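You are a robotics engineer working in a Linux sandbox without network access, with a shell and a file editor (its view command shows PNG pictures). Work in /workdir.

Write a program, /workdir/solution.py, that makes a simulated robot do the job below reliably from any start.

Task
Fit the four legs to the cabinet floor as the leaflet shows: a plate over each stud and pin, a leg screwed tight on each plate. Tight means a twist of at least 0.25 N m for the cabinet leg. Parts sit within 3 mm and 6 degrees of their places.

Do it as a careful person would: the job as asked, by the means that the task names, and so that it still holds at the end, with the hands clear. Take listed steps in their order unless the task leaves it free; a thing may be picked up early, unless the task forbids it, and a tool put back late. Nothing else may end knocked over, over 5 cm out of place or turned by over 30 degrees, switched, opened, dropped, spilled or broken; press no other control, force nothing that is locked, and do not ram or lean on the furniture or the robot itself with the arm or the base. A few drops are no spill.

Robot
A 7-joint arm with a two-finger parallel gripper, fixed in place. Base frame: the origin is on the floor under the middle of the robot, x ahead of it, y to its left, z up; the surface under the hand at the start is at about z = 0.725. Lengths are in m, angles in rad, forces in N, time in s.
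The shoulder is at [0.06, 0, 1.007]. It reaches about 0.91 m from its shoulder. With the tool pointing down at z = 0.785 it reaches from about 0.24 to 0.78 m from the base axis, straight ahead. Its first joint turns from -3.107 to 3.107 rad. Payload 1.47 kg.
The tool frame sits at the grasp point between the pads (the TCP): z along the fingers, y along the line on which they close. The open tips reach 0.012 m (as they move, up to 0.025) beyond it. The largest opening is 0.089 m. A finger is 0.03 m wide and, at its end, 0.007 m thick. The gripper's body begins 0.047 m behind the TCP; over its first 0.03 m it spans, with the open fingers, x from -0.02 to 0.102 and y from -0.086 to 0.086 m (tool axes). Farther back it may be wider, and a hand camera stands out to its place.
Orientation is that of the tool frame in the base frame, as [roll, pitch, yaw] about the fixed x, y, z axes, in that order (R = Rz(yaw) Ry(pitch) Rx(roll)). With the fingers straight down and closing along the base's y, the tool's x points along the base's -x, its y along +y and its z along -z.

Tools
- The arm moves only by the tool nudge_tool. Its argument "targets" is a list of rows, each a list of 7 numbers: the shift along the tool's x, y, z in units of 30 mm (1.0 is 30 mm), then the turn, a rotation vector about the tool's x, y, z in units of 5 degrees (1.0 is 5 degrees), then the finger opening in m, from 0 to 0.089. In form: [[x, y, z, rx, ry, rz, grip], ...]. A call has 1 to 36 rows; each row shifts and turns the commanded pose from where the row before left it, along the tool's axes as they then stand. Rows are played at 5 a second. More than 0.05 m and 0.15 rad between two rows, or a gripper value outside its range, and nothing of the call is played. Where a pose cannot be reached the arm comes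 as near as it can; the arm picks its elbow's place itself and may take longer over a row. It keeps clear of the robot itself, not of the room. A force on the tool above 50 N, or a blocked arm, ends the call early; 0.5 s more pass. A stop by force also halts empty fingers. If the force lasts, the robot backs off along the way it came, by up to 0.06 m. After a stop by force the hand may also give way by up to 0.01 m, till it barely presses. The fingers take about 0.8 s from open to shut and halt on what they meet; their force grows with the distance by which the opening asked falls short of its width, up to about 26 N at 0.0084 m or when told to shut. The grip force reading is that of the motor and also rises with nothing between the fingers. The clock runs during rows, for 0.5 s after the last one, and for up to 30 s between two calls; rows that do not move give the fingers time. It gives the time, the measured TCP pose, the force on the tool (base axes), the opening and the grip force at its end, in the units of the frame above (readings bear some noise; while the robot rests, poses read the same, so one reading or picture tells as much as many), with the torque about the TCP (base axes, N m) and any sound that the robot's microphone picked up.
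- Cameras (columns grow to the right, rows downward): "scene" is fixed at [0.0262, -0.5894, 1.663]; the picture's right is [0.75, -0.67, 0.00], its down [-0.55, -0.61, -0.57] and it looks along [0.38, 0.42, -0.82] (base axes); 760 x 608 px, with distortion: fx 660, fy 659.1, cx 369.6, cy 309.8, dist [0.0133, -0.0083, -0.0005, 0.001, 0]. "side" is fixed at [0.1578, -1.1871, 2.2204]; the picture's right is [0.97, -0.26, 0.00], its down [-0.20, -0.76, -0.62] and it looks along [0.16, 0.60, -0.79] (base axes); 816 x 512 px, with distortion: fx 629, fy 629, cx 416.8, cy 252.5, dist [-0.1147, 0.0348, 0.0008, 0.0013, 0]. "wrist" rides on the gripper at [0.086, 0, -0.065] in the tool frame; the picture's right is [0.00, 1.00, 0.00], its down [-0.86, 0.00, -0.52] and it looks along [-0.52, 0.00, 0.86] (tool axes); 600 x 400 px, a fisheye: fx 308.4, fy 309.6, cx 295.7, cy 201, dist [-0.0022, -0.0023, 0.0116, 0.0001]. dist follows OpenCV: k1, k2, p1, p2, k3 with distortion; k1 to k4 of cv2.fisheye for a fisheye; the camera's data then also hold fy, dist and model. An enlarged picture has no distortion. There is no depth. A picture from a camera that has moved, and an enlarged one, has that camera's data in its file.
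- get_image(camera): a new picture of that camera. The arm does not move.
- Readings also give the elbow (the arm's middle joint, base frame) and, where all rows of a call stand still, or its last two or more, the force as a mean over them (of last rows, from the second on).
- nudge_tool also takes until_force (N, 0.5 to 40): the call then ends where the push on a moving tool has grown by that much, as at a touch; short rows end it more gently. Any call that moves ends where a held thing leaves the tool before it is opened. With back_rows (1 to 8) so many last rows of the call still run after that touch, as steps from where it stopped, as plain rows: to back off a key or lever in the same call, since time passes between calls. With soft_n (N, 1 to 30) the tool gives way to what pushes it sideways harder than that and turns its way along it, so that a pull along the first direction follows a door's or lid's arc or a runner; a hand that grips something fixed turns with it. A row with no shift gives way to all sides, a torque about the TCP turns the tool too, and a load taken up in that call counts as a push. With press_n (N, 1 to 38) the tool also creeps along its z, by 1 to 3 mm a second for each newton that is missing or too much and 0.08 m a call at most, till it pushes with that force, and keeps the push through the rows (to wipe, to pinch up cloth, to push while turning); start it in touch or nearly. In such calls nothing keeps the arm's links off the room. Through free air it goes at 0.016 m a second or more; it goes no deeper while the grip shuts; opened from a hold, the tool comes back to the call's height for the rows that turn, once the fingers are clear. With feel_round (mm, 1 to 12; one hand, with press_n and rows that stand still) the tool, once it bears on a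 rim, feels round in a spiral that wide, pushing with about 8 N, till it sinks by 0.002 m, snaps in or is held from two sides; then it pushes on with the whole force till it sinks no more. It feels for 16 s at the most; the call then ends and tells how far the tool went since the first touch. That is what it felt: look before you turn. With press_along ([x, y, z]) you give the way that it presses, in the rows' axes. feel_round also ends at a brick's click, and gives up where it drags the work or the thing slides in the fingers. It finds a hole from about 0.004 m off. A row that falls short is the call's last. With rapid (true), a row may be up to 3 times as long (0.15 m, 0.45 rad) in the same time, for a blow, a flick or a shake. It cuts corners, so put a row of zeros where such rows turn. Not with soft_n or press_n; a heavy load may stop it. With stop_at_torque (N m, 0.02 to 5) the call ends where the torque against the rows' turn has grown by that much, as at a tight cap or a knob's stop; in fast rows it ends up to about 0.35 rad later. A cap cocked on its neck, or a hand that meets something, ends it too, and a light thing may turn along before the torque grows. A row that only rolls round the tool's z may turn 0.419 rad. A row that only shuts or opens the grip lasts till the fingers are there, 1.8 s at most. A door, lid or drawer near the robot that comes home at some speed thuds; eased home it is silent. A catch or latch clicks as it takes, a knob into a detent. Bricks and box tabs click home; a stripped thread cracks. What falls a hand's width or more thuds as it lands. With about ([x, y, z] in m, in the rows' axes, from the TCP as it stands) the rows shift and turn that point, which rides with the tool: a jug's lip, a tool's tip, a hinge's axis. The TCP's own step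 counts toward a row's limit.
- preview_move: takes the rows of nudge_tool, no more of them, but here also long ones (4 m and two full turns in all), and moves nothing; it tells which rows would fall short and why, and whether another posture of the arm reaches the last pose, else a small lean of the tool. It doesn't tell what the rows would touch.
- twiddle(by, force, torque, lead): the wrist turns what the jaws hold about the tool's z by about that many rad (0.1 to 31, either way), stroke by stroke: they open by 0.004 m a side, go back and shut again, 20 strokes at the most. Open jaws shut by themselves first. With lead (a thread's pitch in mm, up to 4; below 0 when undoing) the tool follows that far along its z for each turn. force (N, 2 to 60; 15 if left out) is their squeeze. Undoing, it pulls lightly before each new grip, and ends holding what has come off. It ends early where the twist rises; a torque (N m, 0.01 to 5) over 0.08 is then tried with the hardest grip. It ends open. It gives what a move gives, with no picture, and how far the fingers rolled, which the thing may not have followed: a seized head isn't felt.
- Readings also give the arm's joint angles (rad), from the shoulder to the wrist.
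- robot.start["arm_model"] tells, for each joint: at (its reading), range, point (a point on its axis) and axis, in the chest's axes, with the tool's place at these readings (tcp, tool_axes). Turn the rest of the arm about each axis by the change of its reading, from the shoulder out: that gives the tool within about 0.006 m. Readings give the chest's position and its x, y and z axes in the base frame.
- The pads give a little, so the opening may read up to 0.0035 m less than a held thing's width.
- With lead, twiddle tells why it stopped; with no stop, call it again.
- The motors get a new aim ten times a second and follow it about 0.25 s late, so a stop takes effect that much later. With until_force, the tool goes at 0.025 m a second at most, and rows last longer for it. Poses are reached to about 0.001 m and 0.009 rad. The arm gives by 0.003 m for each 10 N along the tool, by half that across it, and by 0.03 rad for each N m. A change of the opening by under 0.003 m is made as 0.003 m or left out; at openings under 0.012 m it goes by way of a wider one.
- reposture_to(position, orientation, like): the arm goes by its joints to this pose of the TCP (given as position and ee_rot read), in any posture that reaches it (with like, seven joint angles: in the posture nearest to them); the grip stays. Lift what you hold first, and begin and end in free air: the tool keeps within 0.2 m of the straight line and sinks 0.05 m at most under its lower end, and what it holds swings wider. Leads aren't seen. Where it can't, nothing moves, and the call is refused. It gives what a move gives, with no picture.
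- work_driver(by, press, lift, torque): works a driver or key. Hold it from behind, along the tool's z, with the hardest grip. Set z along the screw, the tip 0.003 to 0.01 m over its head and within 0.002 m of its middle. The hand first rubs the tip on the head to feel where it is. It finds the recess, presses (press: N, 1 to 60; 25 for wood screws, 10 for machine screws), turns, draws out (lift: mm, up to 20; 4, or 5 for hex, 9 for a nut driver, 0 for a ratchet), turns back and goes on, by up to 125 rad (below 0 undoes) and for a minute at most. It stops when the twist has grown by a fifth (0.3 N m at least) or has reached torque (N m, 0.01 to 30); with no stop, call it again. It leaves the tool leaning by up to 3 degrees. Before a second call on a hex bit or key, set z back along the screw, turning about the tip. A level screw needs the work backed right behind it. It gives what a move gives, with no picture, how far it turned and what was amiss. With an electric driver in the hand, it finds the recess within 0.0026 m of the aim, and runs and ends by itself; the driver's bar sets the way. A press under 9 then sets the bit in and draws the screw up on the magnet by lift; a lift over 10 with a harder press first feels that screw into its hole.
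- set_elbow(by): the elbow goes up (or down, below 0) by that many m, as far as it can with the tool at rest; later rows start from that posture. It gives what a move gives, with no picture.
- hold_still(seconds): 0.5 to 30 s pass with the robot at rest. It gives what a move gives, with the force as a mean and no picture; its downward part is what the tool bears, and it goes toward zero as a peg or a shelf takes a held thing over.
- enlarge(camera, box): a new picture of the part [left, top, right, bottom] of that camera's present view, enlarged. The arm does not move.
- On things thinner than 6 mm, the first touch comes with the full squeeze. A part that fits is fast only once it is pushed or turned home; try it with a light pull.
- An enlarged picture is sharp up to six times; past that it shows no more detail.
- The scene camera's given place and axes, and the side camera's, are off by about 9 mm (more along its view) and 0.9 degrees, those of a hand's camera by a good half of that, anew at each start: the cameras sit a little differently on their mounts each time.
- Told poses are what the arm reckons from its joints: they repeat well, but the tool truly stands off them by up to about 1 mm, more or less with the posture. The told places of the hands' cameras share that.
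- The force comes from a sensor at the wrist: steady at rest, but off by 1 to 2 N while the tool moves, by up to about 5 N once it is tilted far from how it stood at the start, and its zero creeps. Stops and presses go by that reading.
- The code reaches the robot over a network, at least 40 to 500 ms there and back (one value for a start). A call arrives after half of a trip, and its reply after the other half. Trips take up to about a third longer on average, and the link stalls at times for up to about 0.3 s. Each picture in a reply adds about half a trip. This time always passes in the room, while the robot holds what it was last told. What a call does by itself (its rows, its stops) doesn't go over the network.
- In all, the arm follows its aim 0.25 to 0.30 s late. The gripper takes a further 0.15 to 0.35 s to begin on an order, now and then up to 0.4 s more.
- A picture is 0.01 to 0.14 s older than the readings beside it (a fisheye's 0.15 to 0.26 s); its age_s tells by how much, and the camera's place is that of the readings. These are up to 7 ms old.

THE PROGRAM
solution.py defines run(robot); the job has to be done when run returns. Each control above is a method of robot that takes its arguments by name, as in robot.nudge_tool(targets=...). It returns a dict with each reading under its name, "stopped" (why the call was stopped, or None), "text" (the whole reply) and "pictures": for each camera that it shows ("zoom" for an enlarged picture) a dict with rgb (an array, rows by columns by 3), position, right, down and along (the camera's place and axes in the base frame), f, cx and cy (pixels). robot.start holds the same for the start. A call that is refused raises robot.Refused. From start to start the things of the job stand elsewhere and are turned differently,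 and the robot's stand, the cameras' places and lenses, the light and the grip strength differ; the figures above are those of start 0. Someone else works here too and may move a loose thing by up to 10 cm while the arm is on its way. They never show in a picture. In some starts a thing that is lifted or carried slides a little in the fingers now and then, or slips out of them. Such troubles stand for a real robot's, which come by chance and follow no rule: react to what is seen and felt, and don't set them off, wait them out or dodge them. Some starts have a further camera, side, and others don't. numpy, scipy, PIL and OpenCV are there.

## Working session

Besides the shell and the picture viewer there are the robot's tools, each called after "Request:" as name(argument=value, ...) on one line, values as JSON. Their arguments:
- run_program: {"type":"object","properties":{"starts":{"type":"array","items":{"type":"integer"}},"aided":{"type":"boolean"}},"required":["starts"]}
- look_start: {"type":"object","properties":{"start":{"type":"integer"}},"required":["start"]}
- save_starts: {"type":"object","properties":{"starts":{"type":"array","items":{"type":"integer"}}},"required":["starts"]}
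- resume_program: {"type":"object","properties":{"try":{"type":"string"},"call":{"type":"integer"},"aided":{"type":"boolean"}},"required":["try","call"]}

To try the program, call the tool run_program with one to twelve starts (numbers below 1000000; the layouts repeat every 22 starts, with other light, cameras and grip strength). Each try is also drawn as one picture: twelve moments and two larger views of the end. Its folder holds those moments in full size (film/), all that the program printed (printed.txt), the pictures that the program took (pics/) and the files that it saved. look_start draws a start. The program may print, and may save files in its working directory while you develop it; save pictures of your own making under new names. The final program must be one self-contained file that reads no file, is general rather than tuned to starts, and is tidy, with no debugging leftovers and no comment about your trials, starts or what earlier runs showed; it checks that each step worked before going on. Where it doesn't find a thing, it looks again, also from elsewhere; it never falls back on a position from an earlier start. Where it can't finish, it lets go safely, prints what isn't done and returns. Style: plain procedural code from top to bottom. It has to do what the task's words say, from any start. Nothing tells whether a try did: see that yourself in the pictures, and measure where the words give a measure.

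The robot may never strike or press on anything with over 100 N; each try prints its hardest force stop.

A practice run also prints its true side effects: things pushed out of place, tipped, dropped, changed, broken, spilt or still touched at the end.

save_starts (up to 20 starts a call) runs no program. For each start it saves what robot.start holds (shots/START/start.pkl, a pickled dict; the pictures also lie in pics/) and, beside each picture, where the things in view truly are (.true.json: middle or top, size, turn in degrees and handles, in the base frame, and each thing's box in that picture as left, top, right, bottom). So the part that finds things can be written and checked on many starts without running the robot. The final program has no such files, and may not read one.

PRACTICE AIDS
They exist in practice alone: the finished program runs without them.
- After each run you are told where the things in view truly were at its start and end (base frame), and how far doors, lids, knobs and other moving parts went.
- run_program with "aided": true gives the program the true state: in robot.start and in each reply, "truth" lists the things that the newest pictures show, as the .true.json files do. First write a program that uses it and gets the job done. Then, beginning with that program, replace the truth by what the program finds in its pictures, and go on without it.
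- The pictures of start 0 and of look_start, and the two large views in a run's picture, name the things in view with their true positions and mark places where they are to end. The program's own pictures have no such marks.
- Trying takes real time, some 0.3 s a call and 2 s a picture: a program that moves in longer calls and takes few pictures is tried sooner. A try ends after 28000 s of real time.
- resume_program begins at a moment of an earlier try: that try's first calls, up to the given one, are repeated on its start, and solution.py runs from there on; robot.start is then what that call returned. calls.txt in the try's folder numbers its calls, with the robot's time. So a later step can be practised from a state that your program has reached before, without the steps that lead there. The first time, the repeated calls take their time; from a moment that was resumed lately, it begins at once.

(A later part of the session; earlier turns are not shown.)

Request:
run_program(starts=[0,1,2,3,5,8,11,12,13,15,16,17], aided=true)

```text
start 0: the program ran to its end; ended at 38 s after 20 calls; force stops 0; side effects: none; picture: runs/006_start0/film.png
truly, at the start (base frame, m): cabinet floor panel middle [0.48, 0.01, 0.747], turned -90.0 degrees; leg plate middle [0.651, 0.293, 0.731], turned -1.0 degrees; leg plate middle [0.514, 0.366, 0.731], turned 56.0 degrees; leg plate middle [0.514, -0.316, 0.731], turned -122.0 degrees; leg plate middle [0.712, -0.262, 0.731], turned -133.0 degrees; cabinet leg middle [0.4, 0.436, 0.749], turned 103.0 degrees; cabinet leg middle [0.327, -0.408, 0.749], turned -129.0 degrees; cabinet leg middle [0.501, -0.499, 0.749], turned -101.0 degrees; cabinet leg middle [0.644, 0.422, 0.749], turned 162.0 degrees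; leaflet middle [0.793, 0.023, 0.858], turned -88.0 degrees
truly, at the end (base frame, m): cabinet floor panel middle [0.464, -0.051, 0.747], turned -97.0 degrees; leg plate middle [0.651, 0.293, 0.731], turned -1.0 degrees; leg plate middle [0.514, 0.366, 0.731], turned 56.0 degrees; leg plate middle [0.506, -0.341, 0.731], turned -117.0 degrees; leg plate middle [0.712, -0.262, 0.731], turned -133.0 degrees; cabinet leg middle [0.4, 0.436, 0.749], turned 103.0 degrees; cabinet leg middle [0.327, -0.408, 0.749], turned -129.0 degrees; cabinet leg middle [0.501, -0.499, 0.749], turned -101.0 degrees; cabinet leg middle [0.644, 0.422, 0.749], turned 162.0 degrees
0948] e=[3.141, -0.541, 0.27] F=[0.4, 0.0, 0.1] T=[0.01, 0.06, 0.01] o=0.0889 g=0.1 q=[0.45, -0.39, -0.16, 2.27, -0.1, 0.72, 0.08] stop=None  (3.0s)
  #4 get_image{'camera': 'wrist'}  (2.6s)
  #5 nudge_tool{'targets': 6} t=10.2 p=[0.5228, -0.128, 1.0945] e=[-3.141, -0.543, -0.271] F=[0.5, 0.5, 0.5] T=[-0.05, 0.1, -0.04] o=0.0889 g=0.0 q=[0.16, -0.42, -0.37, 2.26, -0.26, 0.74, 0.19] stop=None  (3.0s)
  #6 get_image{'camera': 'wrist'}  (1.5s)
  #7 nudge_tool{'targets': 6} t=13.7 p=[0.3954, -0.3438, 1.0947] e=[-3.14, -0.545, -0.798] F=[0.4, 0.3, 0.5] T=[0.0, 0.08, -0.05] o=0.0889 g=0.1 q=[-0.15, -0.46, -0.55, 2.26, -0.4, 0.76, 0.3] stop=None  (3.5s)
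  #8 get_image{'camera': 'wrist'}  (2.5s)
  #9 reposture_to{} t=16.0 p=[0.4069, -0.1773, 0.9117] e=[3.138, -0.305, -0.501] F=[0.2, 0.2, 0.2] T=[-0.02, 0.04, -0.02] o=0.0889 g=0.1 q=[-0.46, -0.39, -0.0, 2.7, -0.03, 0.52, 0.06] stop=None  (1.8s)
  #10 enlarge{'camera': 'wrist', 'box': [236, 141, 358, 262]}  (1.5s)
  #11 nudge_tool{'targets': 3} t=18.1 p=[0.4016, -0.1752, 0.8205] e=[3.138, 0.0, -0.503] F=[0.2, 0.1, 0.0] T=[-0.02, 0.02, -0.01] o=0.0889 g=0.1 q=[-0.45, -0.02, -0.03, 2.54, -0.0, 0.62, 0.04] stop=None  (1.9s)
  #12 enlarge{'camera': 'wrist', 'box': [198, 102, 396, 300]}  (1.7s)
  #13 nudge_tool{'targets': 14} t=23.1 p=[0.4073, -0.1876, 0.8201] e=[3.138, -0.002, 1.499] F=[0.0, 0.3, 0.1] T=[-0.04, 0.0, -0.01] o=0.0889 g=0.1 q=[-0.43, 0.01, -0.06, 2.51, 0.01, 0.62, -2.0] stop=None  (4.5s)
  #14 enlarge{'camera': 'wrist', 'box': [196, 103, 394, 301]}  (2.4s)
  #15 nudge_tool{'targets': 16} t=29.6 p=[0.4137, -0.1769, 0.82] e=[3.14, 0.002, -2.753] F=[-0.1, 0.2, -0.1] T=[-0.02, -0.01, -0.01] o=0.0889 g=0.0 q=[-1.91, 1.63, 1.76, 2.38, -1.47, 1.74, -3.06] stop=None ['out of reach, approached as far as the arm can: row 15 (row 15: joint 7 at its end (1 is at the shoulder); short by 0.001 m and 0.122 rad)'] (8.2s)
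  #16 enlarge{'camera': 'wrist', 'box': [195, 105, 392, 302]}  (2.2s)
  #17 reposture_to{} t=34.6 p=[0.4989, -0.3061, 0.8856] e=[3.14, -0.402, -0.551] F=[0.4, 0.2, 0.2] T=[-0.02, 0.05, -0.02] o=0.0889 g=0.0 q=[-0.65, 0.12, 0.04, 2.31, 0.05, 0.31, -0.1] stop=None  (5.8s)
  #18 enlarge{'camera': 'wrist', 'box': [158, 63, 433, 338]}  (1.3s)
  #19 reposture_to{} t=37.4 p=[0.3169, -0.3942, 0.903] e=[3.138, -0.399, -0.892] F=[0.2, 0.3, 0.3] T=[-0.02, 0.02, -0.03] o=0.0889 g=0.0 q=[-0.97, -0.12, -0.02, 2.52, 0.11, 0.34, -0.2] stop=None  (3.3s)
  #20 enlarge{'camera': 'wrist', 'box': [158, 63, 434, 339]}  (1.6s)

start 1: the program ran to its end; ended at 31 s after 20 calls; force stops 0; side effects: none; picture: runs/006_start1/film.png
truly, at the start (base frame, m): cabinet floor panel middle [0.504, -0.025, 0.747], turned -91.0 degrees; leg plate middle [0.571, 0.29, 0.731], turned 96.0 degrees; leg plate middle [0.48, 0.277, 0.731], turned 7.0 degrees; leg plate middle [0.393, -0.335, 0.731], turned 108.0 degrees; leg plate middle [0.629, -0.402, 0.731], turned -38.0 degrees; cabinet leg middle [0.697, 0.403, 0.749], turned 49.0 degrees; cabinet leg middle [0.393, -0.492, 0.749], turned 121.0 degrees; cabinet leg middle [0.762, -0.405, 0.749], turned 123.0 degrees; cabinet leg middle [0.391, 0.337, 0.749], turned -123.0 degrees; leaflet middle [0.804, 0.099, 0.858], turned -103.0 degrees
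truly, at the end (base frame, m): cabinet floor panel middle [0.504, -0.026, 0.747], turned -91.0 degrees; leg plate middle [0.571, 0.29, 0.731], turned 96.0 degrees; leg plate middle [0.48, 0.277, 0.731], turned 7.0 degrees; leg plate middle [0.393, -0.335, 0.731], turned 108.0 degrees; leg plate middle [0.629, -0.402, 0.731], turned -38.0 degrees; cabinet leg middle [0.697, 0.403, 0.749], turned 49.0 degrees; cabinet leg middle [0.393, -0.492, 0.749], turned 121.0 degrees; cabinet leg middle [0.762, -0.405, 0.749], turned 123.0 degrees; cabinet leg middle [0.391, 0.337, 0.749], turned -123.0 degrees
 -0.546, 0.267] F=[0.1, 0.6, -0.9] T=[-0.03, -0.09, -0.05] o=0.0888 g=0.0 q=[0.46, -0.39, -0.17, 2.27, -0.11, 0.72, 0.09] stop=None  (3.4s)
  #4 get_image{'camera': 'wrist'}  (2.0s)
  #5 nudge_tool{'targets': 6} t=9.2 p=[0.5223, -0.1276, 1.0945] e=[-3.138, -0.539, -0.272] F=[-0.2, 0.4, -0.7] T=[-0.05, -0.09, -0.04] o=0.0888 g=0.1 q=[0.17, -0.42, -0.38, 2.26, -0.26, 0.74, 0.19] stop=None  (2.3s)
  #6 get_image{'camera': 'wrist'}  (1.3s)
  #7 nudge_tool{'targets': 6} t=12.0 p=[0.3961, -0.3438, 1.0937] e=[3.142, -0.545, -0.803] F=[-0.3, 0.0, -0.4] T=[0.0, -0.06, 0.01] o=0.0888 g=0.0 q=[-0.17, -0.46, -0.54, 2.26, -0.39, 0.76, 0.29] stop=None  (3.6s)
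  #8 get_image{'camera': 'wrist'}  (1.6s)
  #9 reposture_to{} t=14.4 p=[0.4264, -0.2129, 0.9129] e=[3.138, -0.3, -0.504] F=[-0.2, -0.1, -0.3] T=[0.02, -0.06, 0.01] o=0.0888 g=0.1 q=[-0.52, -0.26, -0.01, 2.58, 0.0, 0.52, -0.02] stop=None  (2.7s)
  #10 enlarge{'camera': 'wrist', 'box': [233, 139, 355, 261]}  (1.8s)
  #11 nudge_tool{'targets': 3} t=15.9 p=[0.4221, -0.2104, 0.821] e=[3.138, 0.0, -0.499] F=[0.5, -0.1, 0.2] T=[0.0, 0.07, 0.01] o=0.0888 g=0.1 q=[-0.51, 0.08, -0.02, 2.42, -0.0, 0.64, -0.02] stop=None  (2.0s)
  #12 enlarge{'camera': 'wrist', 'box': [196, 103, 393, 300]}  (1.1s)
  #13 nudge_tool{'targets': 14} t=19.5 p=[0.4283, -0.2222, 0.8208] e=[3.138, -0.003, 1.499] F=[-0.1, 0.2, -0.1] T=[-0.04, -0.01, 0.0] o=0.0888 g=0.0 q=[-0.61, 0.11, 0.06, 2.38, -0.0, 0.65, -2.04] stop=None  (4.5s)
  #14 enlarge{'camera': 'wrist', 'box': [195, 101, 393, 299]}  (2.0s)
  #15 nudge_tool{'targets': 16} t=23.9 p=[0.4339, -0.2109, 0.8205] e=[-3.141, 0.002, -2.832] F=[0.0, -0.1, 0.0] T=[0.02, 0.0, 0.0] o=0.0888 g=0.0 q=[-1.86, 1.69, 1.78, 2.26, -1.53, 1.81, -3.06] stop=None ['out of reach, approached as far as the arm can: row 15 (row 15: joint 7 at its end (1 is at the shoulder); short by 0.001 m and 0.14 rad)'] (5.1s)
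  #16 enlarge{'camera': 'wrist', 'box': [195, 106, 391, 303]}  (1.3s)
  #17 reposture_to{} t=28.5 p=[0.3798, -0.3242, 0.8859] e=[-3.14, -0.399, -0.703] F=[-0.4, -0.2, -0.4] T=[0.03, -0.07, 0.02] o=0.0888 g=0.0 q=[-0.79, -0.12, 0.0, 2.59, 0.13, 0.28, -0.2] stop=None  (6.3s)
  #18 enlarge{'camera': 'wrist', 'box': [158, 63, 433, 338]}  (1.3s)
  #19 reposture_to{} t=30.9 p=[0.3823, -0.4773, 0.9035] e=[-3.14, -0.403, -0.897] F=[-0.2, -0.5, -0.1] T=[0.07, -0.04, 0.03] o=0.0888 g=0.0 q=[-0.96, 0.2, -0.02, 2.14, 0.09, 0.4, -0.16] stop=None  (2.7s)
  #20 enlarge{'camera': 'wrist', 'box': [159, 63, 434, 338]}  (1.0s)

start 2: the program ran to its end; ended at 35 s after 20 calls; force stops 0; side effects: none; picture: runs/006_start2/film.png
truly, at the start (base frame, m): cabinet floor panel middle [0.52, 0.021, 0.747], turned -91.0 degrees; leg plate middle [0.706, 0.3, 0.731], turned -72.0 degrees; leg plate middle [0.382, 0.346, 0.731], turned -145.0 degrees; leg plate middle [0.493, -0.296, 0.731], turned -158.0 degrees; leg plate middle [0.718, -0.349, 0.731], turned 109.0 degrees; cabinet leg middle [0.538, 0.348, 0.749], turned -77.0 degrees; cabinet leg middle [0.599, -0.271, 0.749], turned 166.0 degrees; cabinet leg middle [0.4, -0.433, 0.749], turned 128.0 degrees; cabinet leg middle [0.707, 0.112, 0.749], turned -91.0 degrees
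truly, at the end (base frame, m): cabinet floor panel middle [0.52, 0.021, 0.747], turned -91.0 degrees; leg plate middle [0.706, 0.3, 0.731], turned -72.0 degrees; leg plate middle [0.382, 0.346, 0.731], turned -145.0 degrees; leg plate middle [0.493, -0.296, 0.731], turned -158.0 degrees; leg plate middle [0.718, -0.349, 0.731], turned 109.0 degrees; cabinet leg middle [0.538, 0.348, 0.749], turned -77.0 degrees; cabinet leg middle [0.599, -0.271, 0.749], turned 166.0 degrees; cabinet leg middle [0.4, -0.433, 0.749], turned 128.0 degrees; cabinet leg middle [0.707, 0.112, 0.749], turned -91.0 degrees
[0.5227, 0.1289, 1.095] e=[3.138, -0.544, 0.272] F=[-0.3, 0.6, 0.7] T=[-0.09, 0.01, -0.04] o=0.089 g=0.0 q=[0.44, -0.39, -0.15, 2.27, -0.1, 0.72, 0.08] stop=None  (3.9s)
  #4 get_image{'camera': 'wrist'}  (2.4s)
  #5 nudge_tool{'targets': 6} t=9.4 p=[0.5225, -0.1279, 1.0944] e=[3.14, -0.544, -0.269] F=[0.2, -0.4, 0.3] T=[0.05, 0.04, 0.04] o=0.089 g=0.0 q=[0.14, -0.42, -0.36, 2.27, -0.25, 0.73, 0.18] stop=None  (3.2s)
  #6 get_image{'camera': 'wrist'}  (1.4s)
  #7 nudge_tool{'targets': 6} t=12.6 p=[0.3955, -0.3441, 1.0944] e=[-3.136, -0.544, -0.803] F=[0.5, -1.4, 0.4] T=[0.19, 0.07, 0.06] o=0.089 g=0.1 q=[-0.16, -0.46, -0.55, 2.26, -0.39, 0.76, 0.29] stop=None  (3.7s)
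  #8 get_image{'camera': 'wrist'}  (2.2s)
  #9 reposture_to{} t=15.4 p=[0.443, -0.1676, 0.9123] e=[-3.14, -0.302, -0.501] F=[0.0, -0.4, 0.1] T=[0.06, -0.01, 0.03] o=0.089 g=0.2 q=[-0.39, -0.28, -0.02, 2.6, -0.07, 0.52, 0.15] stop=None  (3.0s)
  #10 enlarge{'camera': 'wrist', 'box': [234, 141, 355, 262]}  (1.4s)
  #11 nudge_tool{'targets': 3} t=17.2 p=[0.4377, -0.1645, 0.82] e=[3.14, 0.0, -0.503] F=[0.0, -0.3, 0.0] T=[0.04, -0.01, 0.02] o=0.089 g=0.0 q=[-0.37, 0.06, -0.04, 2.44, 0.0, 0.64, 0.09] stop=None  (2.1s)
  #12 enlarge{'camera': 'wrist', 'box': [195, 102, 393, 301]}  (1.6s)
  #13 nudge_tool{'targets': 14} t=22.0 p=[0.4436, -0.1756, 0.8208] e=[3.14, -0.004, 1.5] F=[-0.2, 0.0, -0.1] T=[0.0, -0.03, 0.01] o=0.089 g=0.0 q=[-0.46, 0.09, 0.03, 2.41, 0.0, 0.65, -1.93] stop=None  (6.1s)
  #14 enlarge{'camera': 'wrist', 'box': [197, 102, 395, 299]}  (1.9s)
  #15 nudge_tool{'targets': 16} t=26.7 p=[0.4507, -0.1646, 0.8205] e=[3.14, 0.005, -2.715] F=[-0.1, 0.1, 0.0] T=[-0.01, -0.01, 0.01] o=0.089 g=0.0 q=[-1.77, 1.63, 1.76, 2.28, -1.49, 1.75, -3.06] stop=None ['out of reach, approached as far as the arm can: row 15 (row 15: joint 7 at its end (1 is at the shoulder); short by 0.001 m and 0.07 rad)'] (5.0s)
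  #16 enlarge{'camera': 'wrist', 'box': [196, 103, 393, 301]}  (1.3s)
  #17 reposture_to{} t=31.5 p=[0.4777, -0.2871, 0.8855] e=[3.138, -0.4, -0.543] F=[0.0, -0.7, 0.3] T=[0.1, 0.0, 0.05] o=0.089 g=0.0 q=[-0.65, 0.04, 0.05, 2.42, 0.06, 0.29, -0.12] stop=None  (5.0s)
  #18 enlarge{'camera': 'wrist', 'box': [156, 63, 432, 338]}  (1.8s)
  #19 reposture_to{} t=34.0 p=[0.3885, -0.4198, 0.9029] e=[-3.141, -0.4, -0.826] F=[0.2, -0.9, 0.1] T=[0.12, 0.03, 0.04] o=0.089 g=0.1 q=[-0.8, 0.08, -0.11, 2.3, 0.11, 0.37, -0.18] stop=None  (3.0s)
  #20 enlarge{'camera': 'wrist', 'box': [158, 63, 434, 339]}  (1.2s)

start 3: the program ran to its end; ended at 27 s after 20 calls; force stops 0; side effects: none; picture: runs/006_start3/film.png
truly, at the start (base frame, m): cabinet floor panel middle [0.487, -0.021, 0.747], turned -82.0 degrees; leg plate middle [0.7, 0.252, 0.731], turned 170.0 degrees; leg plate middle [0.429, 0.281, 0.731], turned -176.0 degrees; leg plate middle [0.385, -0.399, 0.731], turned 30.0 degrees; leg plate middle [0.575, -0.346, 0.731], turned -159.0 degrees; cabinet leg middle [0.433, 0.414, 0.749], turned 89.0 degrees; cabinet leg middle [0.555, -0.5, 0.749], turned -51.0 degrees; cabinet leg middle [0.729, -0.354, 0.749], turned 167.0 degrees; cabinet leg middle [0.57, 0.398, 0.749], turned 93.0 degrees; leaflet middle [0.784, -0.038, 0.858], turned -83.0 degrees
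truly, at the end (base frame, m): cabinet floor panel middle [0.484, -0.025, 0.747], turned -82.0 degrees; leg plate middle [0.7, 0.252, 0.731], turned 170.0 degrees; leg plate middle [0.429, 0.281, 0.731], turned -176.0 degrees; leg plate middle [0.385, -0.399, 0.731], turned 30.0 degrees; leg plate middle [0.575, -0.346, 0.731], turned -159.0 degrees; cabinet leg middle [0.433, 0.414, 0.749], turned 89.0 degrees; cabinet leg middle [0.555, -0.5, 0.749], turned -51.0 degrees; cabinet leg middle [0.729, -0.354, 0.749], turned 167.0 degrees; cabinet leg middle [0.57, 0.398, 0.749], turned 93.0 degrees
0.127, 1.0948] e=[3.14, -0.544, 0.271] F=[-0.1, -0.1, 0.4] T=[0.0, 0.01, 0.0] o=0.0888 g=0.0 q=[0.45, -0.39, -0.16, 2.27, -0.11, 0.72, 0.08] stop=None  (2.7s)
  #4 get_image{'camera': 'wrist'}  (2.1s)
  #5 nudge_tool{'targets': 6} t=7.7 p=[0.5235, -0.1283, 1.0941] e=[-3.14, -0.546, -0.271] F=[0.1, -0.2, 0.0] T=[0.03, 0.02, 0.01] o=0.0888 g=0.0 q=[0.16, -0.42, -0.37, 2.27, -0.25, 0.73, 0.19] stop=None  (2.4s)
  #6 get_image{'camera': 'wrist'}  (1.8s)
  #7 nudge_tool{'targets': 6} t=9.7 p=[0.3948, -0.3449, 1.0946] e=[-3.141, -0.541, -0.801] F=[0.2, -0.2, 0.4] T=[0.03, 0.04, -0.01] o=0.0888 g=0.1 q=[-0.15, -0.46, -0.56, 2.25, -0.4, 0.77, 0.3] stop=None  (2.1s)
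  #8 get_image{'camera': 'wrist'}  (1.3s)
  #9 reposture_to{} t=11.4 p=[0.4405, -0.2179, 0.9115] e=[3.14, -0.297, -0.496] F=[0.0, 0.0, 0.5] T=[0.02, 0.02, 0.0] o=0.0888 g=0.1 q=[-0.52, -0.2, 0.0, 2.53, 0.01, 0.52, -0.04] stop=None  (2.1s)
  #10 enlarge{'camera': 'wrist', 'box': [234, 139, 356, 261]}  (1.8s)
  #11 nudge_tool{'targets': 3} t=12.9 p=[0.4346, -0.2152, 0.82] e=[-3.14, -0.004, -0.497] F=[0.0, -0.3, -0.1] T=[0.05, 0.01, -0.01] o=0.0888 g=0.1 q=[-0.52, 0.12, -0.0, 2.38, 0.0, 0.65, -0.03] stop=None  (1.7s)
  #12 enlarge{'camera': 'wrist', 'box': [196, 101, 395, 300]}  (1.3s)
  #13 nudge_tool{'targets': 14} t=16.6 p=[0.4417, -0.2271, 0.8204] e=[-3.14, -0.004, 1.499] F=[0.3, -0.3, -0.1] T=[0.04, 0.05, 0.0] o=0.0888 g=0.1 q=[-0.66, 0.15, 0.12, 2.32, -0.03, 0.67, -2.02] stop=None  (3.7s)
  #14 enlarge{'camera': 'wrist', 'box': [196, 102, 394, 300]}  (1.7s)
  #15 nudge_tool{'targets': 16} t=20.4 p=[0.4472, -0.2173, 0.8204] e=[3.14, 0.0, -2.85] F=[0.1, -0.4, -0.1] T=[0.06, 0.02, 0.0] o=0.0888 g=0.0 q=[-1.84, 1.55, 1.72, 2.2, -1.46, 1.68, -3.06] stop=None ['out of reach, approached as far as the arm can: row 14 (row 14: joint 7 at its end (1 is at the shoulder); short by 0.001 m and 0.07 rad)'] (4.2s)
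  #16 enlarge{'camera': 'wrist', 'box': [196, 107, 393, 303]}  (1.4s)
  #17 reposture_to{} t=25.0 p=[0.3725, -0.3868, 0.8855] e=[-3.141, -0.398, -0.805] F=[-0.1, -0.2, 0.1] T=[0.03, -0.01, 0.02] o=0.0888 g=0.1 q=[-0.96, 0.01, 0.07, 2.45, 0.11, 0.29, -0.19] stop=None  (5.0s)
  #18 enlarge{'camera': 'wrist', 'box': [157, 62, 432, 338]}  (1.5s)
  #19 reposture_to{} t=26.9 p=[0.5422, -0.4883, 0.9033] e=[3.137, -0.4, -0.731] F=[0.1, 0.1, 0.0] T=[-0.02, 0.03, -0.01] o=0.0888 g=0.2 q=[-0.8, 0.53, 0.0, 1.64, 0.04, 0.57, -0.09] stop=None  (2.0s)
  #20 enlarge{'camera': 'wrist', 'box': [157, 63, 432, 339]}  (0.9s)

start 5: the program ran to its end; ended at 39 s after 20 calls; force stops 0; side effects: none; picture: runs/006_start5/film.png
truly, at the start (base frame, m): cabinet floor panel middle [0.561, -0.093, 0.747], turned 91.0 degrees; leg plate middle [0.524, 0.237, 0.731], turned -34.0 degrees; leg plate middle [0.389, 0.219, 0.731], turned -161.0 degrees; leg plate middle [0.41, -0.478, 0.731], turned -97.0 degrees; leg plate middle [0.644, -0.536, 0.731], turned -88.0 degrees; cabinet leg middle [0.45, 0.379, 0.749], turned 84.0 degrees; cabinet leg middle [0.528, -0.475, 0.749], turned 122.0 degrees; cabinet leg middle [0.373, -0.323, 0.749], turned -60.0 degrees; cabinet leg middle [0.579, 0.416, 0.749], turned 50.0 degrees
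truly, at the end (base frame, m): cabinet floor panel middle [0.531, -0.166, 0.747], turned 92.0 degrees; leg plate middle [0.524, 0.237, 0.731], turned -34.0 degrees; leg plate middle [0.389, 0.219, 0.731], turned -161.0 degrees; leg plate middle [0.41, -0.478, 0.731], turned -97.0 degrees; leg plate middle [0.644, -0.536, 0.731], turned -88.0 degrees; cabinet leg middle [0.45, 0.379, 0.749], turned 84.0 degrees; cabinet leg middle [0.528, -0.475, 0.749], turned 122.0 degrees; cabinet leg middle [0.373, -0.323, 0.749], turned -60.0 degrees; cabinet leg middle [0.579, 0.416, 0.749], turned 50.0 degrees
.544, 0.269] F=[-0.8, 0.4, 1.0] T=[-0.07, -0.03, -0.05] o=0.0889 g=0.1 q=[0.45, -0.39, -0.16, 2.27, -0.1, 0.72, 0.07] stop=None  (3.3s)
  #4 get_image{'camera': 'wrist'}  (2.9s)
  #5 nudge_tool{'targets': 6} t=10.1 p=[0.5225, -0.1284, 1.0949] e=[-3.136, -0.548, -0.272] F=[-0.2, 0.0, 0.3] T=[0.01, -0.03, 0.0] o=0.0889 g=0.1 q=[0.15, -0.42, -0.37, 2.27, -0.25, 0.73, 0.18] stop=None  (3.0s)
  #6 get_image{'camera': 'wrist'}  (1.5s)
  #7 nudge_tool{'targets': 6} t=13.6 p=[0.3954, -0.344, 1.0942] e=[3.138, -0.543, -0.796] F=[-0.1, 0.2, -0.8] T=[-0.07, -0.07, -0.02] o=0.0889 g=0.0 q=[-0.16, -0.46, -0.55, 2.26, -0.4, 0.77, 0.29] stop=None  (3.0s)
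  #8 get_image{'camera': 'wrist'}  (3.0s)
  #9 reposture_to{} t=16.8 p=[0.4902, -0.2836, 0.9122] e=[3.14, -0.302, -0.501] F=[-0.2, 0.0, -0.1] T=[0.0, -0.04, 0.0] o=0.0889 g=0.0 q=[-0.44, 0.04, -0.15, 2.27, 0.06, 0.53, -0.13] stop=None  (3.3s)
  #10 enlarge{'camera': 'wrist', 'box': [234, 140, 355, 262]}  (1.8s)
  #11 nudge_tool{'targets': 3} t=19.1 p=[0.4849, -0.2811, 0.8204] e=[3.14, 0.0, -0.503] F=[-0.2, 0.2, 0.2] T=[-0.06, -0.04, -0.01] o=0.0889 g=0.0 q=[-0.44, 0.34, -0.15, 2.07, 0.07, 0.74, -0.13] stop=None  (2.4s)
  #12 enlarge{'camera': 'wrist', 'box': [194, 102, 392, 300]}  (2.8s)
  #13 nudge_tool{'targets': 14} t=23.8 p=[0.4913, -0.2928, 0.8209] e=[-3.14, -0.001, 1.502] F=[-0.2, -0.1, 0.4] T=[-0.01, -0.05, -0.01] o=0.0889 g=0.0 q=[-0.74, 0.37, 0.15, 2.01, -0.08, 0.77, -2.05] stop=None  (4.7s)
  #14 enlarge{'camera': 'wrist', 'box': [197, 100, 395, 298]}  (1.3s)
  #15 nudge_tool{'targets': 16} t=28.8 p=[0.4965, -0.2812, 0.8202] e=[-3.14, 0.0, -3.004] F=[-0.5, 0.2, 0.1] T=[-0.03, -0.07, -0.01] o=0.0889 g=0.1 q=[-1.7, 1.57, 1.72, 1.92, -1.52, 1.71, -3.06] stop=None ['out of reach, approached as far as the arm can: row 13 (row 13: joint 7 at its end (1 is at the shoulder); short by 0.001 m and 0.07 rad)'] (5.7s)
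  #16 enlarge{'camera': 'wrist', 'box': [192, 109, 389, 305]}  (1.4s)
  #17 reposture_to{} t=34.7 p=[0.3989, -0.4647, 0.8851] e=[-3.14, -0.4, -0.861] F=[-0.2, 0.0, -0.6] T=[-0.03, -0.06, 0.01] o=0.0889 g=0.0 q=[-0.96, 0.23, 0.01, 2.15, 0.09, 0.36, -0.17] stop=None  (5.9s)
  #18 enlarge{'camera': 'wrist', 'box': [158, 63, 434, 339]}  (2.2s)
  #19 reposture_to{} t=38.0 p=[0.3596, -0.3114, 0.9028] e=[-3.141, -0.403, -0.717] F=[-0.2, 0.1, -0.5] T=[-0.02, -0.06, 0.0] o=0.0889 g=0.1 q=[-0.81, -0.25, 0.0, 2.66, 0.11, 0.33, -0.18] stop=None  (3.5s)
  #20 enlarge{'camera': 'wrist', 'box': [157, 63, 433, 339]}  (1.4s)

start 8: the program ran to its end; ended at 28 s after 19 calls; force stops 0; side effects: none; picture: runs/006_start8/film.png
truly, at the start (base frame, m): cabinet floor panel middle [0.539, 0.125, 0.747], turned -85.0 degrees; leg plate middle [0.401, 0.435, 0.731], turned -142.0 degrees; leg plate middle [0.35, 0.553, 0.731], turned 174.0 degrees; leg plate middle [0.323, -0.089, 0.731], turned 172.0 degrees; leg plate middle [0.709, -0.196, 0.731], turned 16.0 degrees; cabinet leg middle [0.463, 0.586, 0.749], turned -98.0 degrees; cabinet leg middle [0.713, -0.314, 0.749], turned -51.0 degrees; cabinet leg middle [0.526, -0.222, 0.749], turned 151.0 degrees; cabinet leg middle [0.569, 0.533, 0.749], turned 105.0 degrees
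truly, at the end (base frame, m): cabinet floor panel middle [0.544, 0.059, 0.747], turned -81.0 degrees; leg plate middle [0.401, 0.435, 0.731], turned -142.0 degrees; leg plate middle [0.35, 0.553, 0.731], turned 174.0 degrees; leg plate middle [0.323, -0.089, 0.731], turned 172.0 degrees; leg plate middle [0.709, -0.196, 0.731], turned 16.0 degrees; cabinet leg middle [0.463, 0.586, 0.749], turned -98.0 degrees; cabinet leg middle [0.713, -0.314, 0.749], turned -51.0 degrees; cabinet leg middle [0.523, -0.258, 0.749], turned -112.0 degrees; cabinet leg middle [0.569, 0.533, 0.749], turned 105.0 degrees
  #1 reposture_to{} t=3.7 p=[0.3945, 0.345, 1.0953] e=[-3.14, -0.543, 0.798] F=[-0.8, 0.0, -1.9] T=[0.11, -0.22, -0.04] o=0.0888 g=0.1 q=[0.77, -0.39, 0.03, 2.27, 0.02, 0.72, -0.01] stop=None  (4.0s)
  #2 get_image{'camera': 'wrist'}  (1.6s)
  #3 nudge_tool{'targets': 6} t=5.7 p=[0.5231, 0.1271, 1.0946] e=[-3.134, -0.544, 0.266] F=[-0.9, -0.2, -2.0] T=[0.06, -0.27, 0.0] o=0.0888 g=0.0 q=[0.45, -0.39, -0.16, 2.27, -0.1, 0.72, 0.07] stop=None  (2.0s)
  #4 get_image{'camera': 'wrist'}  (2.3s)
  #5 nudge_tool{'targets': 6} t=7.8 p=[0.5229, -0.1282, 1.0949] e=[3.14, -0.541, -0.269] F=[-0.3, 0.1, -0.9] T=[-0.05, -0.12, 0.0] o=0.0888 g=0.1 q=[0.15, -0.42, -0.37, 2.26, -0.25, 0.74, 0.18] stop=None  (2.0s)
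  #6 get_image{'camera': 'wrist'}  (1.2s)
  #7 nudge_tool{'targets': 6} t=9.9 p=[0.3943, -0.3447, 1.0946] e=[-3.14, -0.543, -0.803] F=[0.0, 0.2, -0.4] T=[-0.07, -0.03, -0.02] o=0.0888 g=0.0 q=[-0.15, -0.46, -0.55, 2.26, -0.4, 0.77, 0.3] stop=None  (2.0s)
  #8 get_image{'camera': 'wrist'}  (1.5s)
  #9 reposture_to{} t=12.3 p=[0.4823, -0.0698, 0.9126] e=[-3.14, -0.302, -0.499] F=[-0.2, 0.1, -0.1] T=[-0.02, -0.05, 0.01] o=0.0888 g=0.0 q=[-0.12, -0.24, -0.01, 2.55, -0.21, 0.55, 0.52] stop=None  (2.4s)
  #10 enlarge{'camera': 'wrist', 'box': [235, 141, 356, 262]}  (2.1s)
  #11 nudge_tool{'targets': 3} t=14.4 p=[0.477, -0.0663, 0.8207] e=[3.142, -0.002, -0.501] F=[0.0, -0.1, 0.3] T=[0.01, 0.01, 0.0] o=0.0888 g=0.2 q=[-0.1, 0.09, -0.05, 2.41, 0.01, 0.64, 0.34] stop=None  (1.9s)
  #12 enlarge{'camera': 'wrist', 'box': [197, 102, 395, 299]}  (1.4s)
  #13 nudge_tool{'targets': 14} t=18.1 p=[0.4831, -0.0788, 0.8206] e=[3.14, -0.002, 1.501] F=[-0.1, 0.0, 0.2] T=[-0.01, -0.01, 0.01] o=0.0888 g=0.2 q=[-0.24, 0.11, 0.05, 2.38, -0.0, 0.65, -1.68] stop=None  (4.0s)
  #14 enlarge{'camera': 'wrist', 'box': [196, 101, 394, 299]}  (2.5s)
  #15 nudge_tool{'targets': 16} t=23.0 p=[0.4897, -0.0641, 0.8197] e=[3.14, 0.004, -2.501] F=[0.4, -0.2, 0.0] T=[0.03, 0.05, 0.01] o=0.0888 g=0.0 q=[-1.52, 1.42, 1.68, 2.24, -1.39, 1.55, -3.06] stop=None  (6.0s)
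  #16 enlarge{'camera': 'wrist', 'box': [192, 100, 391, 300]}  (1.3s)
  #17 enlarge{'camera': 'wrist', 'box': [243, 0, 600, 356]}  (2.0s)
  #18 reposture_to{} t=28.2 p=[0.5096, -0.2144, 0.9026] e=[3.138, -0.398, -0.396] F=[0.2, 0.2, -0.2] T=[-0.05, 0.0, -0.01] o=0.0888 g=0.1 q=[-0.58, -0.03, 0.13, 2.43, 0.06, 0.34, -0.1] stop=None  (6.6s)
  #19 enlarge{'camera': 'wrist', 'box': [157, 61, 434, 338]}  (2.3s)

start 11: the program ran to its end; ended at 31 s after 20 calls; force stops 0; side effects: none; picture: runs/006_start11/film.png
truly, at the start (base frame, m): cabinet floor panel middle [0.462, 0.054, 0.747], turned -66.0 degrees; leg plate middle [0.632, 0.417, 0.731], turned -119.0 degrees; leg plate middle [0.344, 0.423, 0.731], turned -64.0 degrees; leg plate middle [0.363, -0.307, 0.731], turned 144.0 degrees; leg plate middle [0.501, -0.378, 0.731], turned 149.0 degrees; cabinet leg middle [0.516, 0.535, 0.749], turned -170.0 degrees; cabinet leg middle [0.519, -0.516, 0.749], turned -170.0 degrees; cabinet leg middle [0.666, -0.393, 0.749], turned 42.0 degrees; cabinet leg middle [0.489, 0.402, 0.749], turned -111.0 degrees; leaflet middle [0.795, -0.078, 0.858], turned -93.0 degrees
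truly, at the end (base frame, m): cabinet floor panel middle [0.462, 0.054, 0.747], turned -66.0 degrees; leg plate middle [0.632, 0.417, 0.731], turned -119.0 degrees; leg plate middle [0.344, 0.423, 0.731], turned -64.0 degrees; leg plate middle [0.363, -0.307, 0.731], turned 144.0 degrees; leg plate middle [0.501, -0.378, 0.731], turned 149.0 degrees; cabinet leg middle [0.516, 0.535, 0.749], turned -170.0 degrees; cabinet leg middle [0.519, -0.516, 0.749], turned -170.0 degrees; cabinet leg middle [0.666, -0.393, 0.749], turned 42.0 degrees; cabinet leg middle [0.489, 0.402, 0.749], turned -111.0 degrees
 -0.546, 0.27] F=[-0.9, 0.7, -0.8] T=[-0.05, -0.19, -0.07] o=0.0888 g=0.1 q=[0.46, -0.4, -0.17, 2.27, -0.11, 0.72, 0.08] stop=None  (2.9s)
  #4 get_image{'camera': 'wrist'}  (2.0s)
  #5 nudge_tool{'targets': 6} t=8.6 p=[0.5227, -0.1276, 1.094] e=[-3.138, -0.543, -0.273] F=[0.1, 0.5, -0.6] T=[-0.06, -0.06, -0.04] o=0.0888 g=0.0 q=[0.16, -0.42, -0.38, 2.27, -0.26, 0.74, 0.19] stop=None  (2.0s)
  #6 get_image{'camera': 'wrist'}  (1.9s)
  #7 nudge_tool{'targets': 6} t=11.5 p=[0.3949, -0.3437, 1.0951] e=[-3.138, -0.545, -0.801] F=[0.0, 0.4, -0.5] T=[-0.07, -0.04, -0.03] o=0.0888 g=0.0 q=[-0.14, -0.47, -0.56, 2.26, -0.41, 0.77, 0.3] stop=None  (3.0s)
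  #8 get_image{'camera': 'wrist'}  (1.8s)
  #9 reposture_to{} t=13.9 p=[0.4714, -0.1484, 0.9126] e=[-3.141, -0.306, -0.505] F=[-0.3, 0.4, -0.4] T=[-0.07, -0.07, -0.02] o=0.0888 g=0.1 q=[-0.32, -0.21, -0.02, 2.54, -0.11, 0.52, 0.26] stop=None  (3.1s)
  #10 enlarge{'camera': 'wrist', 'box': [234, 141, 355, 262]}  (1.4s)
  #11 nudge_tool{'targets': 3} t=15.4 p=[0.4666, -0.1461, 0.8216] e=[3.14, -0.003, -0.499] F=[0.3, -0.2, 0.0] T=[0.03, 0.05, -0.01] o=0.0888 g=0.0 q=[-0.3, 0.11, -0.04, 2.37, 0.0, 0.65, 0.15] stop=None  (1.4s)
  #12 enlarge{'camera': 'wrist', 'box': [195, 103, 391, 299]}  (1.6s)
  #13 nudge_tool{'targets': 14} t=19.9 p=[0.4724, -0.1565, 0.8207] e=[3.138, 0.0, 1.496] F=[0.5, 0.0, -0.3] T=[0.0, 0.08, -0.01] o=0.0888 g=0.1 q=[-0.45, 0.14, 0.09, 2.34, -0.02, 0.66, -1.84] stop=None  (4.4s)
  #14 enlarge{'camera': 'wrist', 'box': [197, 102, 395, 300]}  (2.2s)
  #15 nudge_tool{'targets': 16} t=24.3 p=[0.4797, -0.1452, 0.82] e=[-3.14, -0.002, -2.664] F=[0.0, 0.4, 0.0] T=[-0.06, -0.02, 0.0] o=0.0888 g=0.1 q=[-1.63, 1.7, 1.79, 2.2, -1.55, 1.83, -3.06] stop=None ['out of reach, approached as far as the arm can: row 16 (row 16: joint 7 at its end (1 is at the shoulder); short by 0.001 m and 0.14 rad)'] (5.4s)
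  #16 enlarge{'camera': 'wrist', 'box': [196, 104, 394, 302]}  (1.4s)
  #17 reposture_to{} t=28.8 p=[0.3494, -0.2956, 0.885] e=[-3.142, -0.4, -0.702] F=[0.3, 0.4, -0.6] T=[-0.07, 0.01, -0.05] o=0.0888 g=0.1 q=[-0.78, -0.26, -0.02, 2.73, 0.12, 0.27, -0.21] stop=None  (5.7s)
  #18 enlarge{'camera': 'wrist', 'box': [157, 62, 433, 338]}  (2.4s)
  #19 reposture_to{} t=31.2 p=[0.5067, -0.5036, 0.903] e=[3.14, -0.401, -0.78] F=[-0.2, 0.3, -0.9] T=[-0.07, -0.08, -0.01] o=0.0888 g=0.1 q=[-0.84, 0.49, -0.01, 1.71, 0.06, 0.54, -0.11] stop=None  (2.9s)
  #20 enlarge{'camera': 'wrist', 'box': [157, 63, 433, 339]}  (1.3s)

start 12: the program ran to its end; ended at 29 s after 20 calls; force stops 0; side effects: none; picture: runs/006_start12/film.png
truly, at the start (base frame, m): cabinet floor panel middle [0.642, -0.066, 0.747], turned 91.0 degrees; leg plate middle [0.603, 0.264, 0.731], turned 38.0 degrees; leg plate middle [0.487, 0.259, 0.731], turned -172.0 degrees; leg plate middle [0.689, -0.56, 0.731], turned 174.0 degrees; leg plate middle [0.639, -0.399, 0.731], turned 29.0 degrees; cabinet leg middle [0.519, 0.378, 0.749], turned 17.0 degrees; cabinet leg middle [0.509, -0.408, 0.749], turned 136.0 degrees; cabinet leg middle [0.516, -0.532, 0.749], turned -24.0 degrees; cabinet leg middle [0.672, 0.377, 0.749], turned -38.0 degrees
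truly, at the end (base frame, m): cabinet floor panel middle [0.642, -0.066, 0.747], turned 91.0 degrees; leg plate middle [0.603, 0.264, 0.731], turned 38.0 degrees; leg plate middle [0.487, 0.259, 0.731], turned -172.0 degrees; leg plate middle [0.689, -0.56, 0.731], turned 174.0 degrees; leg plate middle [0.639, -0.399, 0.731], turned 29.0 degrees; cabinet leg middle [0.519, 0.378, 0.749], turned 17.0 degrees; cabinet leg middle [0.509, -0.408, 0.749], turned 136.0 degrees; cabinet leg middle [0.516, -0.532, 0.749], turned -24.0 degrees; cabinet leg middle [0.672, 0.377, 0.749], turned -38.0 degrees
1278, 1.0945] e=[3.142, -0.539, 0.269] F=[-0.3, 0.0, 0.1] T=[-0.01, -0.02, 0.01] o=0.0888 g=0.0 q=[0.48, -0.39, -0.19, 2.26, -0.13, 0.72, 0.09] stop=None  (2.6s)
  #4 get_image{'camera': 'wrist'}  (1.3s)
  #5 nudge_tool{'targets': 6} t=8.3 p=[0.5226, -0.1282, 1.0948] e=[-3.141, -0.543, -0.267] F=[0.0, -0.1, -0.1] T=[0.01, -0.01, 0.03] o=0.0888 g=0.0 q=[0.15, -0.42, -0.37, 2.26, -0.25, 0.74, 0.18] stop=None  (3.0s)
  #6 get_image{'camera': 'wrist'}  (1.0s)
  #7 nudge_tool{'targets': 6} t=10.5 p=[0.3949, -0.3448, 1.0945] e=[-3.135, -0.545, -0.798] F=[-0.2, 0.2, 0.4] T=[0.0, 0.0, 0.02] o=0.0888 g=0.2 q=[-0.15, -0.46, -0.56, 2.26, -0.39, 0.76, 0.28] stop=None  (1.9s)
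  #8 get_image{'camera': 'wrist'}  (1.1s)
  #9 reposture_to{} t=12.6 p=[0.5722, -0.2561, 0.912] e=[3.14, -0.3, -0.497] F=[-0.2, -0.1, 0.6] T=[0.03, -0.01, 0.02] o=0.0888 g=0.1 q=[-0.44, 0.21, -0.03, 2.04, -0.01, 0.58, 0.05] stop=None  (1.7s)
  #10 enlarge{'camera': 'wrist', 'box': [235, 140, 356, 262]}  (1.4s)
  #11 nudge_tool{'targets': 3} t=14.2 p=[0.5662, -0.2538, 0.8198] e=[3.14, 0.0, -0.499] F=[-0.1, -0.1, 0.4] T=[0.01, -0.03, -0.01] o=0.0888 g=0.0 q=[-0.44, 0.49, -0.02, 1.82, 0.01, 0.83, 0.03] stop=None  (1.5s)
  #12 enlarge{'camera': 'wrist', 'box': [195, 102, 394, 301]}  (1.2s)
  #13 nudge_tool{'targets': 14} t=18.0 p=[0.5734, -0.2652, 0.821] e=[3.14, 0.002, 1.506] F=[-0.6, 0.4, 0.1] T=[-0.06, -0.1, -0.01] o=0.0888 g=0.1 q=[-0.75, 0.55, 0.32, 1.76, -0.22, 0.87, -1.84] stop=None  (4.0s)
  #14 enlarge{'camera': 'wrist', 'box': [195, 101, 393, 299]}  (2.3s)
  #15 nudge_tool{'targets': 16} t=22.1 p=[0.578, -0.2551, 0.8202] e=[-3.136, 0.0, -2.978] F=[0.1, 0.0, 0.3] T=[-0.01, 0.0, 0.0] o=0.0888 g=0.0 q=[-1.41, 1.58, 1.73, 1.66, -1.58, 1.73, -3.06] stop=None ['out of reach, approached as far as the arm can: row 14 (row 14: joint 7 at its end (1 is at the shoulder); short by 0.001 m and 0.14 rad)'] (4.9s)
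  #16 enlarge{'camera': 'wrist', 'box': [195, 108, 391, 304]}  (1.5s)
  #17 reposture_to{} t=26.8 p=[0.6241, -0.39, 0.8849] e=[-3.138, -0.4, -0.559] F=[0.1, 0.0, 0.0] T=[0.0, 0.02, 0.0] o=0.0888 g=0.0 q=[-0.62, 0.56, 0.02, 1.66, 0.03, 0.52, -0.07] stop=None  (4.5s)
  #18 enlarge{'camera': 'wrist', 'box': [157, 63, 434, 339]}  (2.3s)
  #19 reposture_to{} t=28.4 p=[0.4947, -0.3967, 0.9025] e=[3.14, -0.398, -0.677] F=[0.0, 0.0, 0.4] T=[0.0, 0.02, 0.0] o=0.0888 g=0.0 q=[-0.72, 0.24, -0.02, 2.09, 0.07, 0.42, -0.12] stop=None  (1.6s)
  #20 enlarge{'camera': 'wrist', 'box': [156, 61, 433, 338]}  (1.6s)

start 13: the program ran to its end; ended at 36 s after 20 calls; force stops 0; side effects: none; picture: runs/006_start13/film.png
truly, at the start (base frame, m): cabinet floor panel middle [0.497, 0.088, 0.747], turned 94.0 degrees; leg plate middle [0.586, 0.405, 0.731], turned -61.0 degrees; leg plate middle [0.436, 0.569, 0.731], turned -23.0 degrees; leg plate middle [0.339, -0.242, 0.731], turned 12.0 degrees; leg plate middle [0.52, -0.252, 0.731], turned 25.0 degrees; cabinet leg middle [0.619, 0.603, 0.749], turned 146.0 degrees; cabinet leg middle [0.393, -0.405, 0.749], turned 131.0 degrees; cabinet leg middle [0.692, -0.303, 0.749], turned -117.0 degrees; cabinet leg middle [0.368, 0.466, 0.749], turned -16.0 degrees; leaflet middle [0.776, 0.021, 0.858], turned -95.0 degrees
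truly, at the end (base frame, m): cabinet floor panel middle [0.497, 0.088, 0.747], turned 94.0 degrees; leg plate middle [0.586, 0.405, 0.731], turned -61.0 degrees; leg plate middle [0.436, 0.569, 0.731], turned -23.0 degrees; leg plate middle [0.339, -0.242, 0.731], turned 12.0 degrees; leg plate middle [0.52, -0.252, 0.731], turned 25.0 degrees; cabinet leg middle [0.619, 0.603, 0.749], turned 146.0 degrees; cabinet leg middle [0.393, -0.405, 0.749], turned 131.0 degrees; cabinet leg middle [0.692, -0.303, 0.749], turned -117.0 degrees; cabinet leg middle [0.368, 0.466, 0.749], turned -16.0 degrees
.01] stop=None  (3.5s)
  #2 get_image{'camera': 'wrist'}  (1.6s)
  #3 nudge_tool{'targets': 6} t=6.1 p=[0.5241, 0.1269, 1.0949] e=[-3.138, -0.542, 0.269] F=[0.3, -0.7, -0.6] T=[0.1, -0.01, 0.06] o=0.0888 g=0.0 q=[0.46, -0.39, -0.17, 2.27, -0.1, 0.72, 0.07] stop=None  (2.7s)
  #4 get_image{'camera': 'wrist'}  (1.6s)
  #5 nudge_tool{'targets': 6} t=9.3 p=[0.5234, -0.1266, 1.0938] e=[-3.14, -0.545, -0.272] F=[-0.2, -0.2, -0.6] T=[0.02, -0.08, 0.03] o=0.0888 g=0.0 q=[0.15, -0.42, -0.36, 2.27, -0.25, 0.73, 0.19] stop=None  (3.1s)
  #6 get_image{'camera': 'wrist'}  (1.4s)
  #7 nudge_tool{'targets': 6} t=11.8 p=[0.3943, -0.3439, 1.0943] e=[-3.138, -0.543, -0.801] F=[-0.4, 0.0, -0.7] T=[-0.04, -0.07, 0.01] o=0.0888 g=0.0 q=[-0.15, -0.47, -0.56, 2.26, -0.4, 0.77, 0.3] stop=None  (2.3s)
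  #8 get_image{'camera': 'wrist'}  (1.6s)
  #9 reposture_to{} t=13.9 p=[0.4359, -0.1041, 0.9109] e=[3.141, -0.3, -0.503] F=[-0.7, -0.7, -1.0] T=[0.06, -0.12, 0.04] o=0.0888 g=0.0 q=[-0.24, -0.38, -0.0, 2.68, -0.14, 0.55, 0.37] stop=None  (2.0s)
  #10 enlarge{'camera': 'wrist', 'box': [235, 138, 357, 261]}  (1.2s)
  #11 nudge_tool{'targets': 3} t=16.5 p=[0.4316, -0.1026, 0.8203] e=[-3.14, -0.003, -0.499] F=[-0.1, -0.3, -0.2] T=[0.06, -0.03, 0.01] o=0.0888 g=0.0 q=[-0.21, -0.02, -0.06, 2.54, 0.0, 0.61, 0.23] stop=None  (2.9s)
  #12 enlarge{'camera': 'wrist', 'box': [197, 102, 395, 300]}  (1.5s)
  #13 nudge_tool{'targets': 14} t=20.6 p=[0.4371, -0.1148, 0.8209] e=[-3.14, -0.002, 1.501] F=[-0.2, -0.1, -0.3] T=[0.02, -0.06, 0.01] o=0.0888 g=0.0 q=[-0.2, 0.01, -0.09, 2.51, 0.0, 0.63, -1.8] stop=None  (4.5s)
  #14 enlarge{'camera': 'wrist', 'box': [198, 101, 396, 299]}  (1.8s)
  #15 nudge_tool{'targets': 16} t=27.2 p=[0.4452, -0.102, 0.8204] e=[3.14, 0.002, -2.545] F=[-0.4, -0.1, -0.1] T=[0.02, -0.07, 0.0] o=0.0888 g=0.0 q=[-1.67, 1.74, 1.8, 2.36, -1.52, 1.85, -3.06] stop=None  (7.4s)
  #16 enlarge{'camera': 'wrist', 'box': [196, 101, 394, 299]}  (1.9s)
  #17 reposture_to{} t=32.5 p=[0.3246, -0.2318, 0.8854] e=[-3.138, -0.4, -0.623] F=[-0.3, 0.1, -0.5] T=[-0.03, -0.08, 0.01] o=0.0888 g=0.0 q=[-0.71, -0.52, -0.01, 2.93, 0.11, 0.33, -0.2] stop=None  (4.7s)
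  #18 enlarge{'camera': 'wrist', 'box': [158, 63, 434, 338]}  (2.1s)
  #19 reposture_to{} t=35.3 p=[0.3805, -0.3922, 0.9028] e=[-3.14, -0.405, -0.798] F=[-0.1, 0.1, -0.3] T=[-0.02, -0.04, 0.01] o=0.0888 g=0.1 q=[-0.8, -0.0, -0.09, 2.4, 0.11, 0.34, -0.19] stop=None  (2.8s)
  #20 enlarge{'camera': 'wrist', 'box': [157, 63, 434, 339]}  (2.6s)

start 15: the program ran to its end; ended at 36 s after 20 calls; force stops 0; side effects: none; picture: runs/006_start15/film.png
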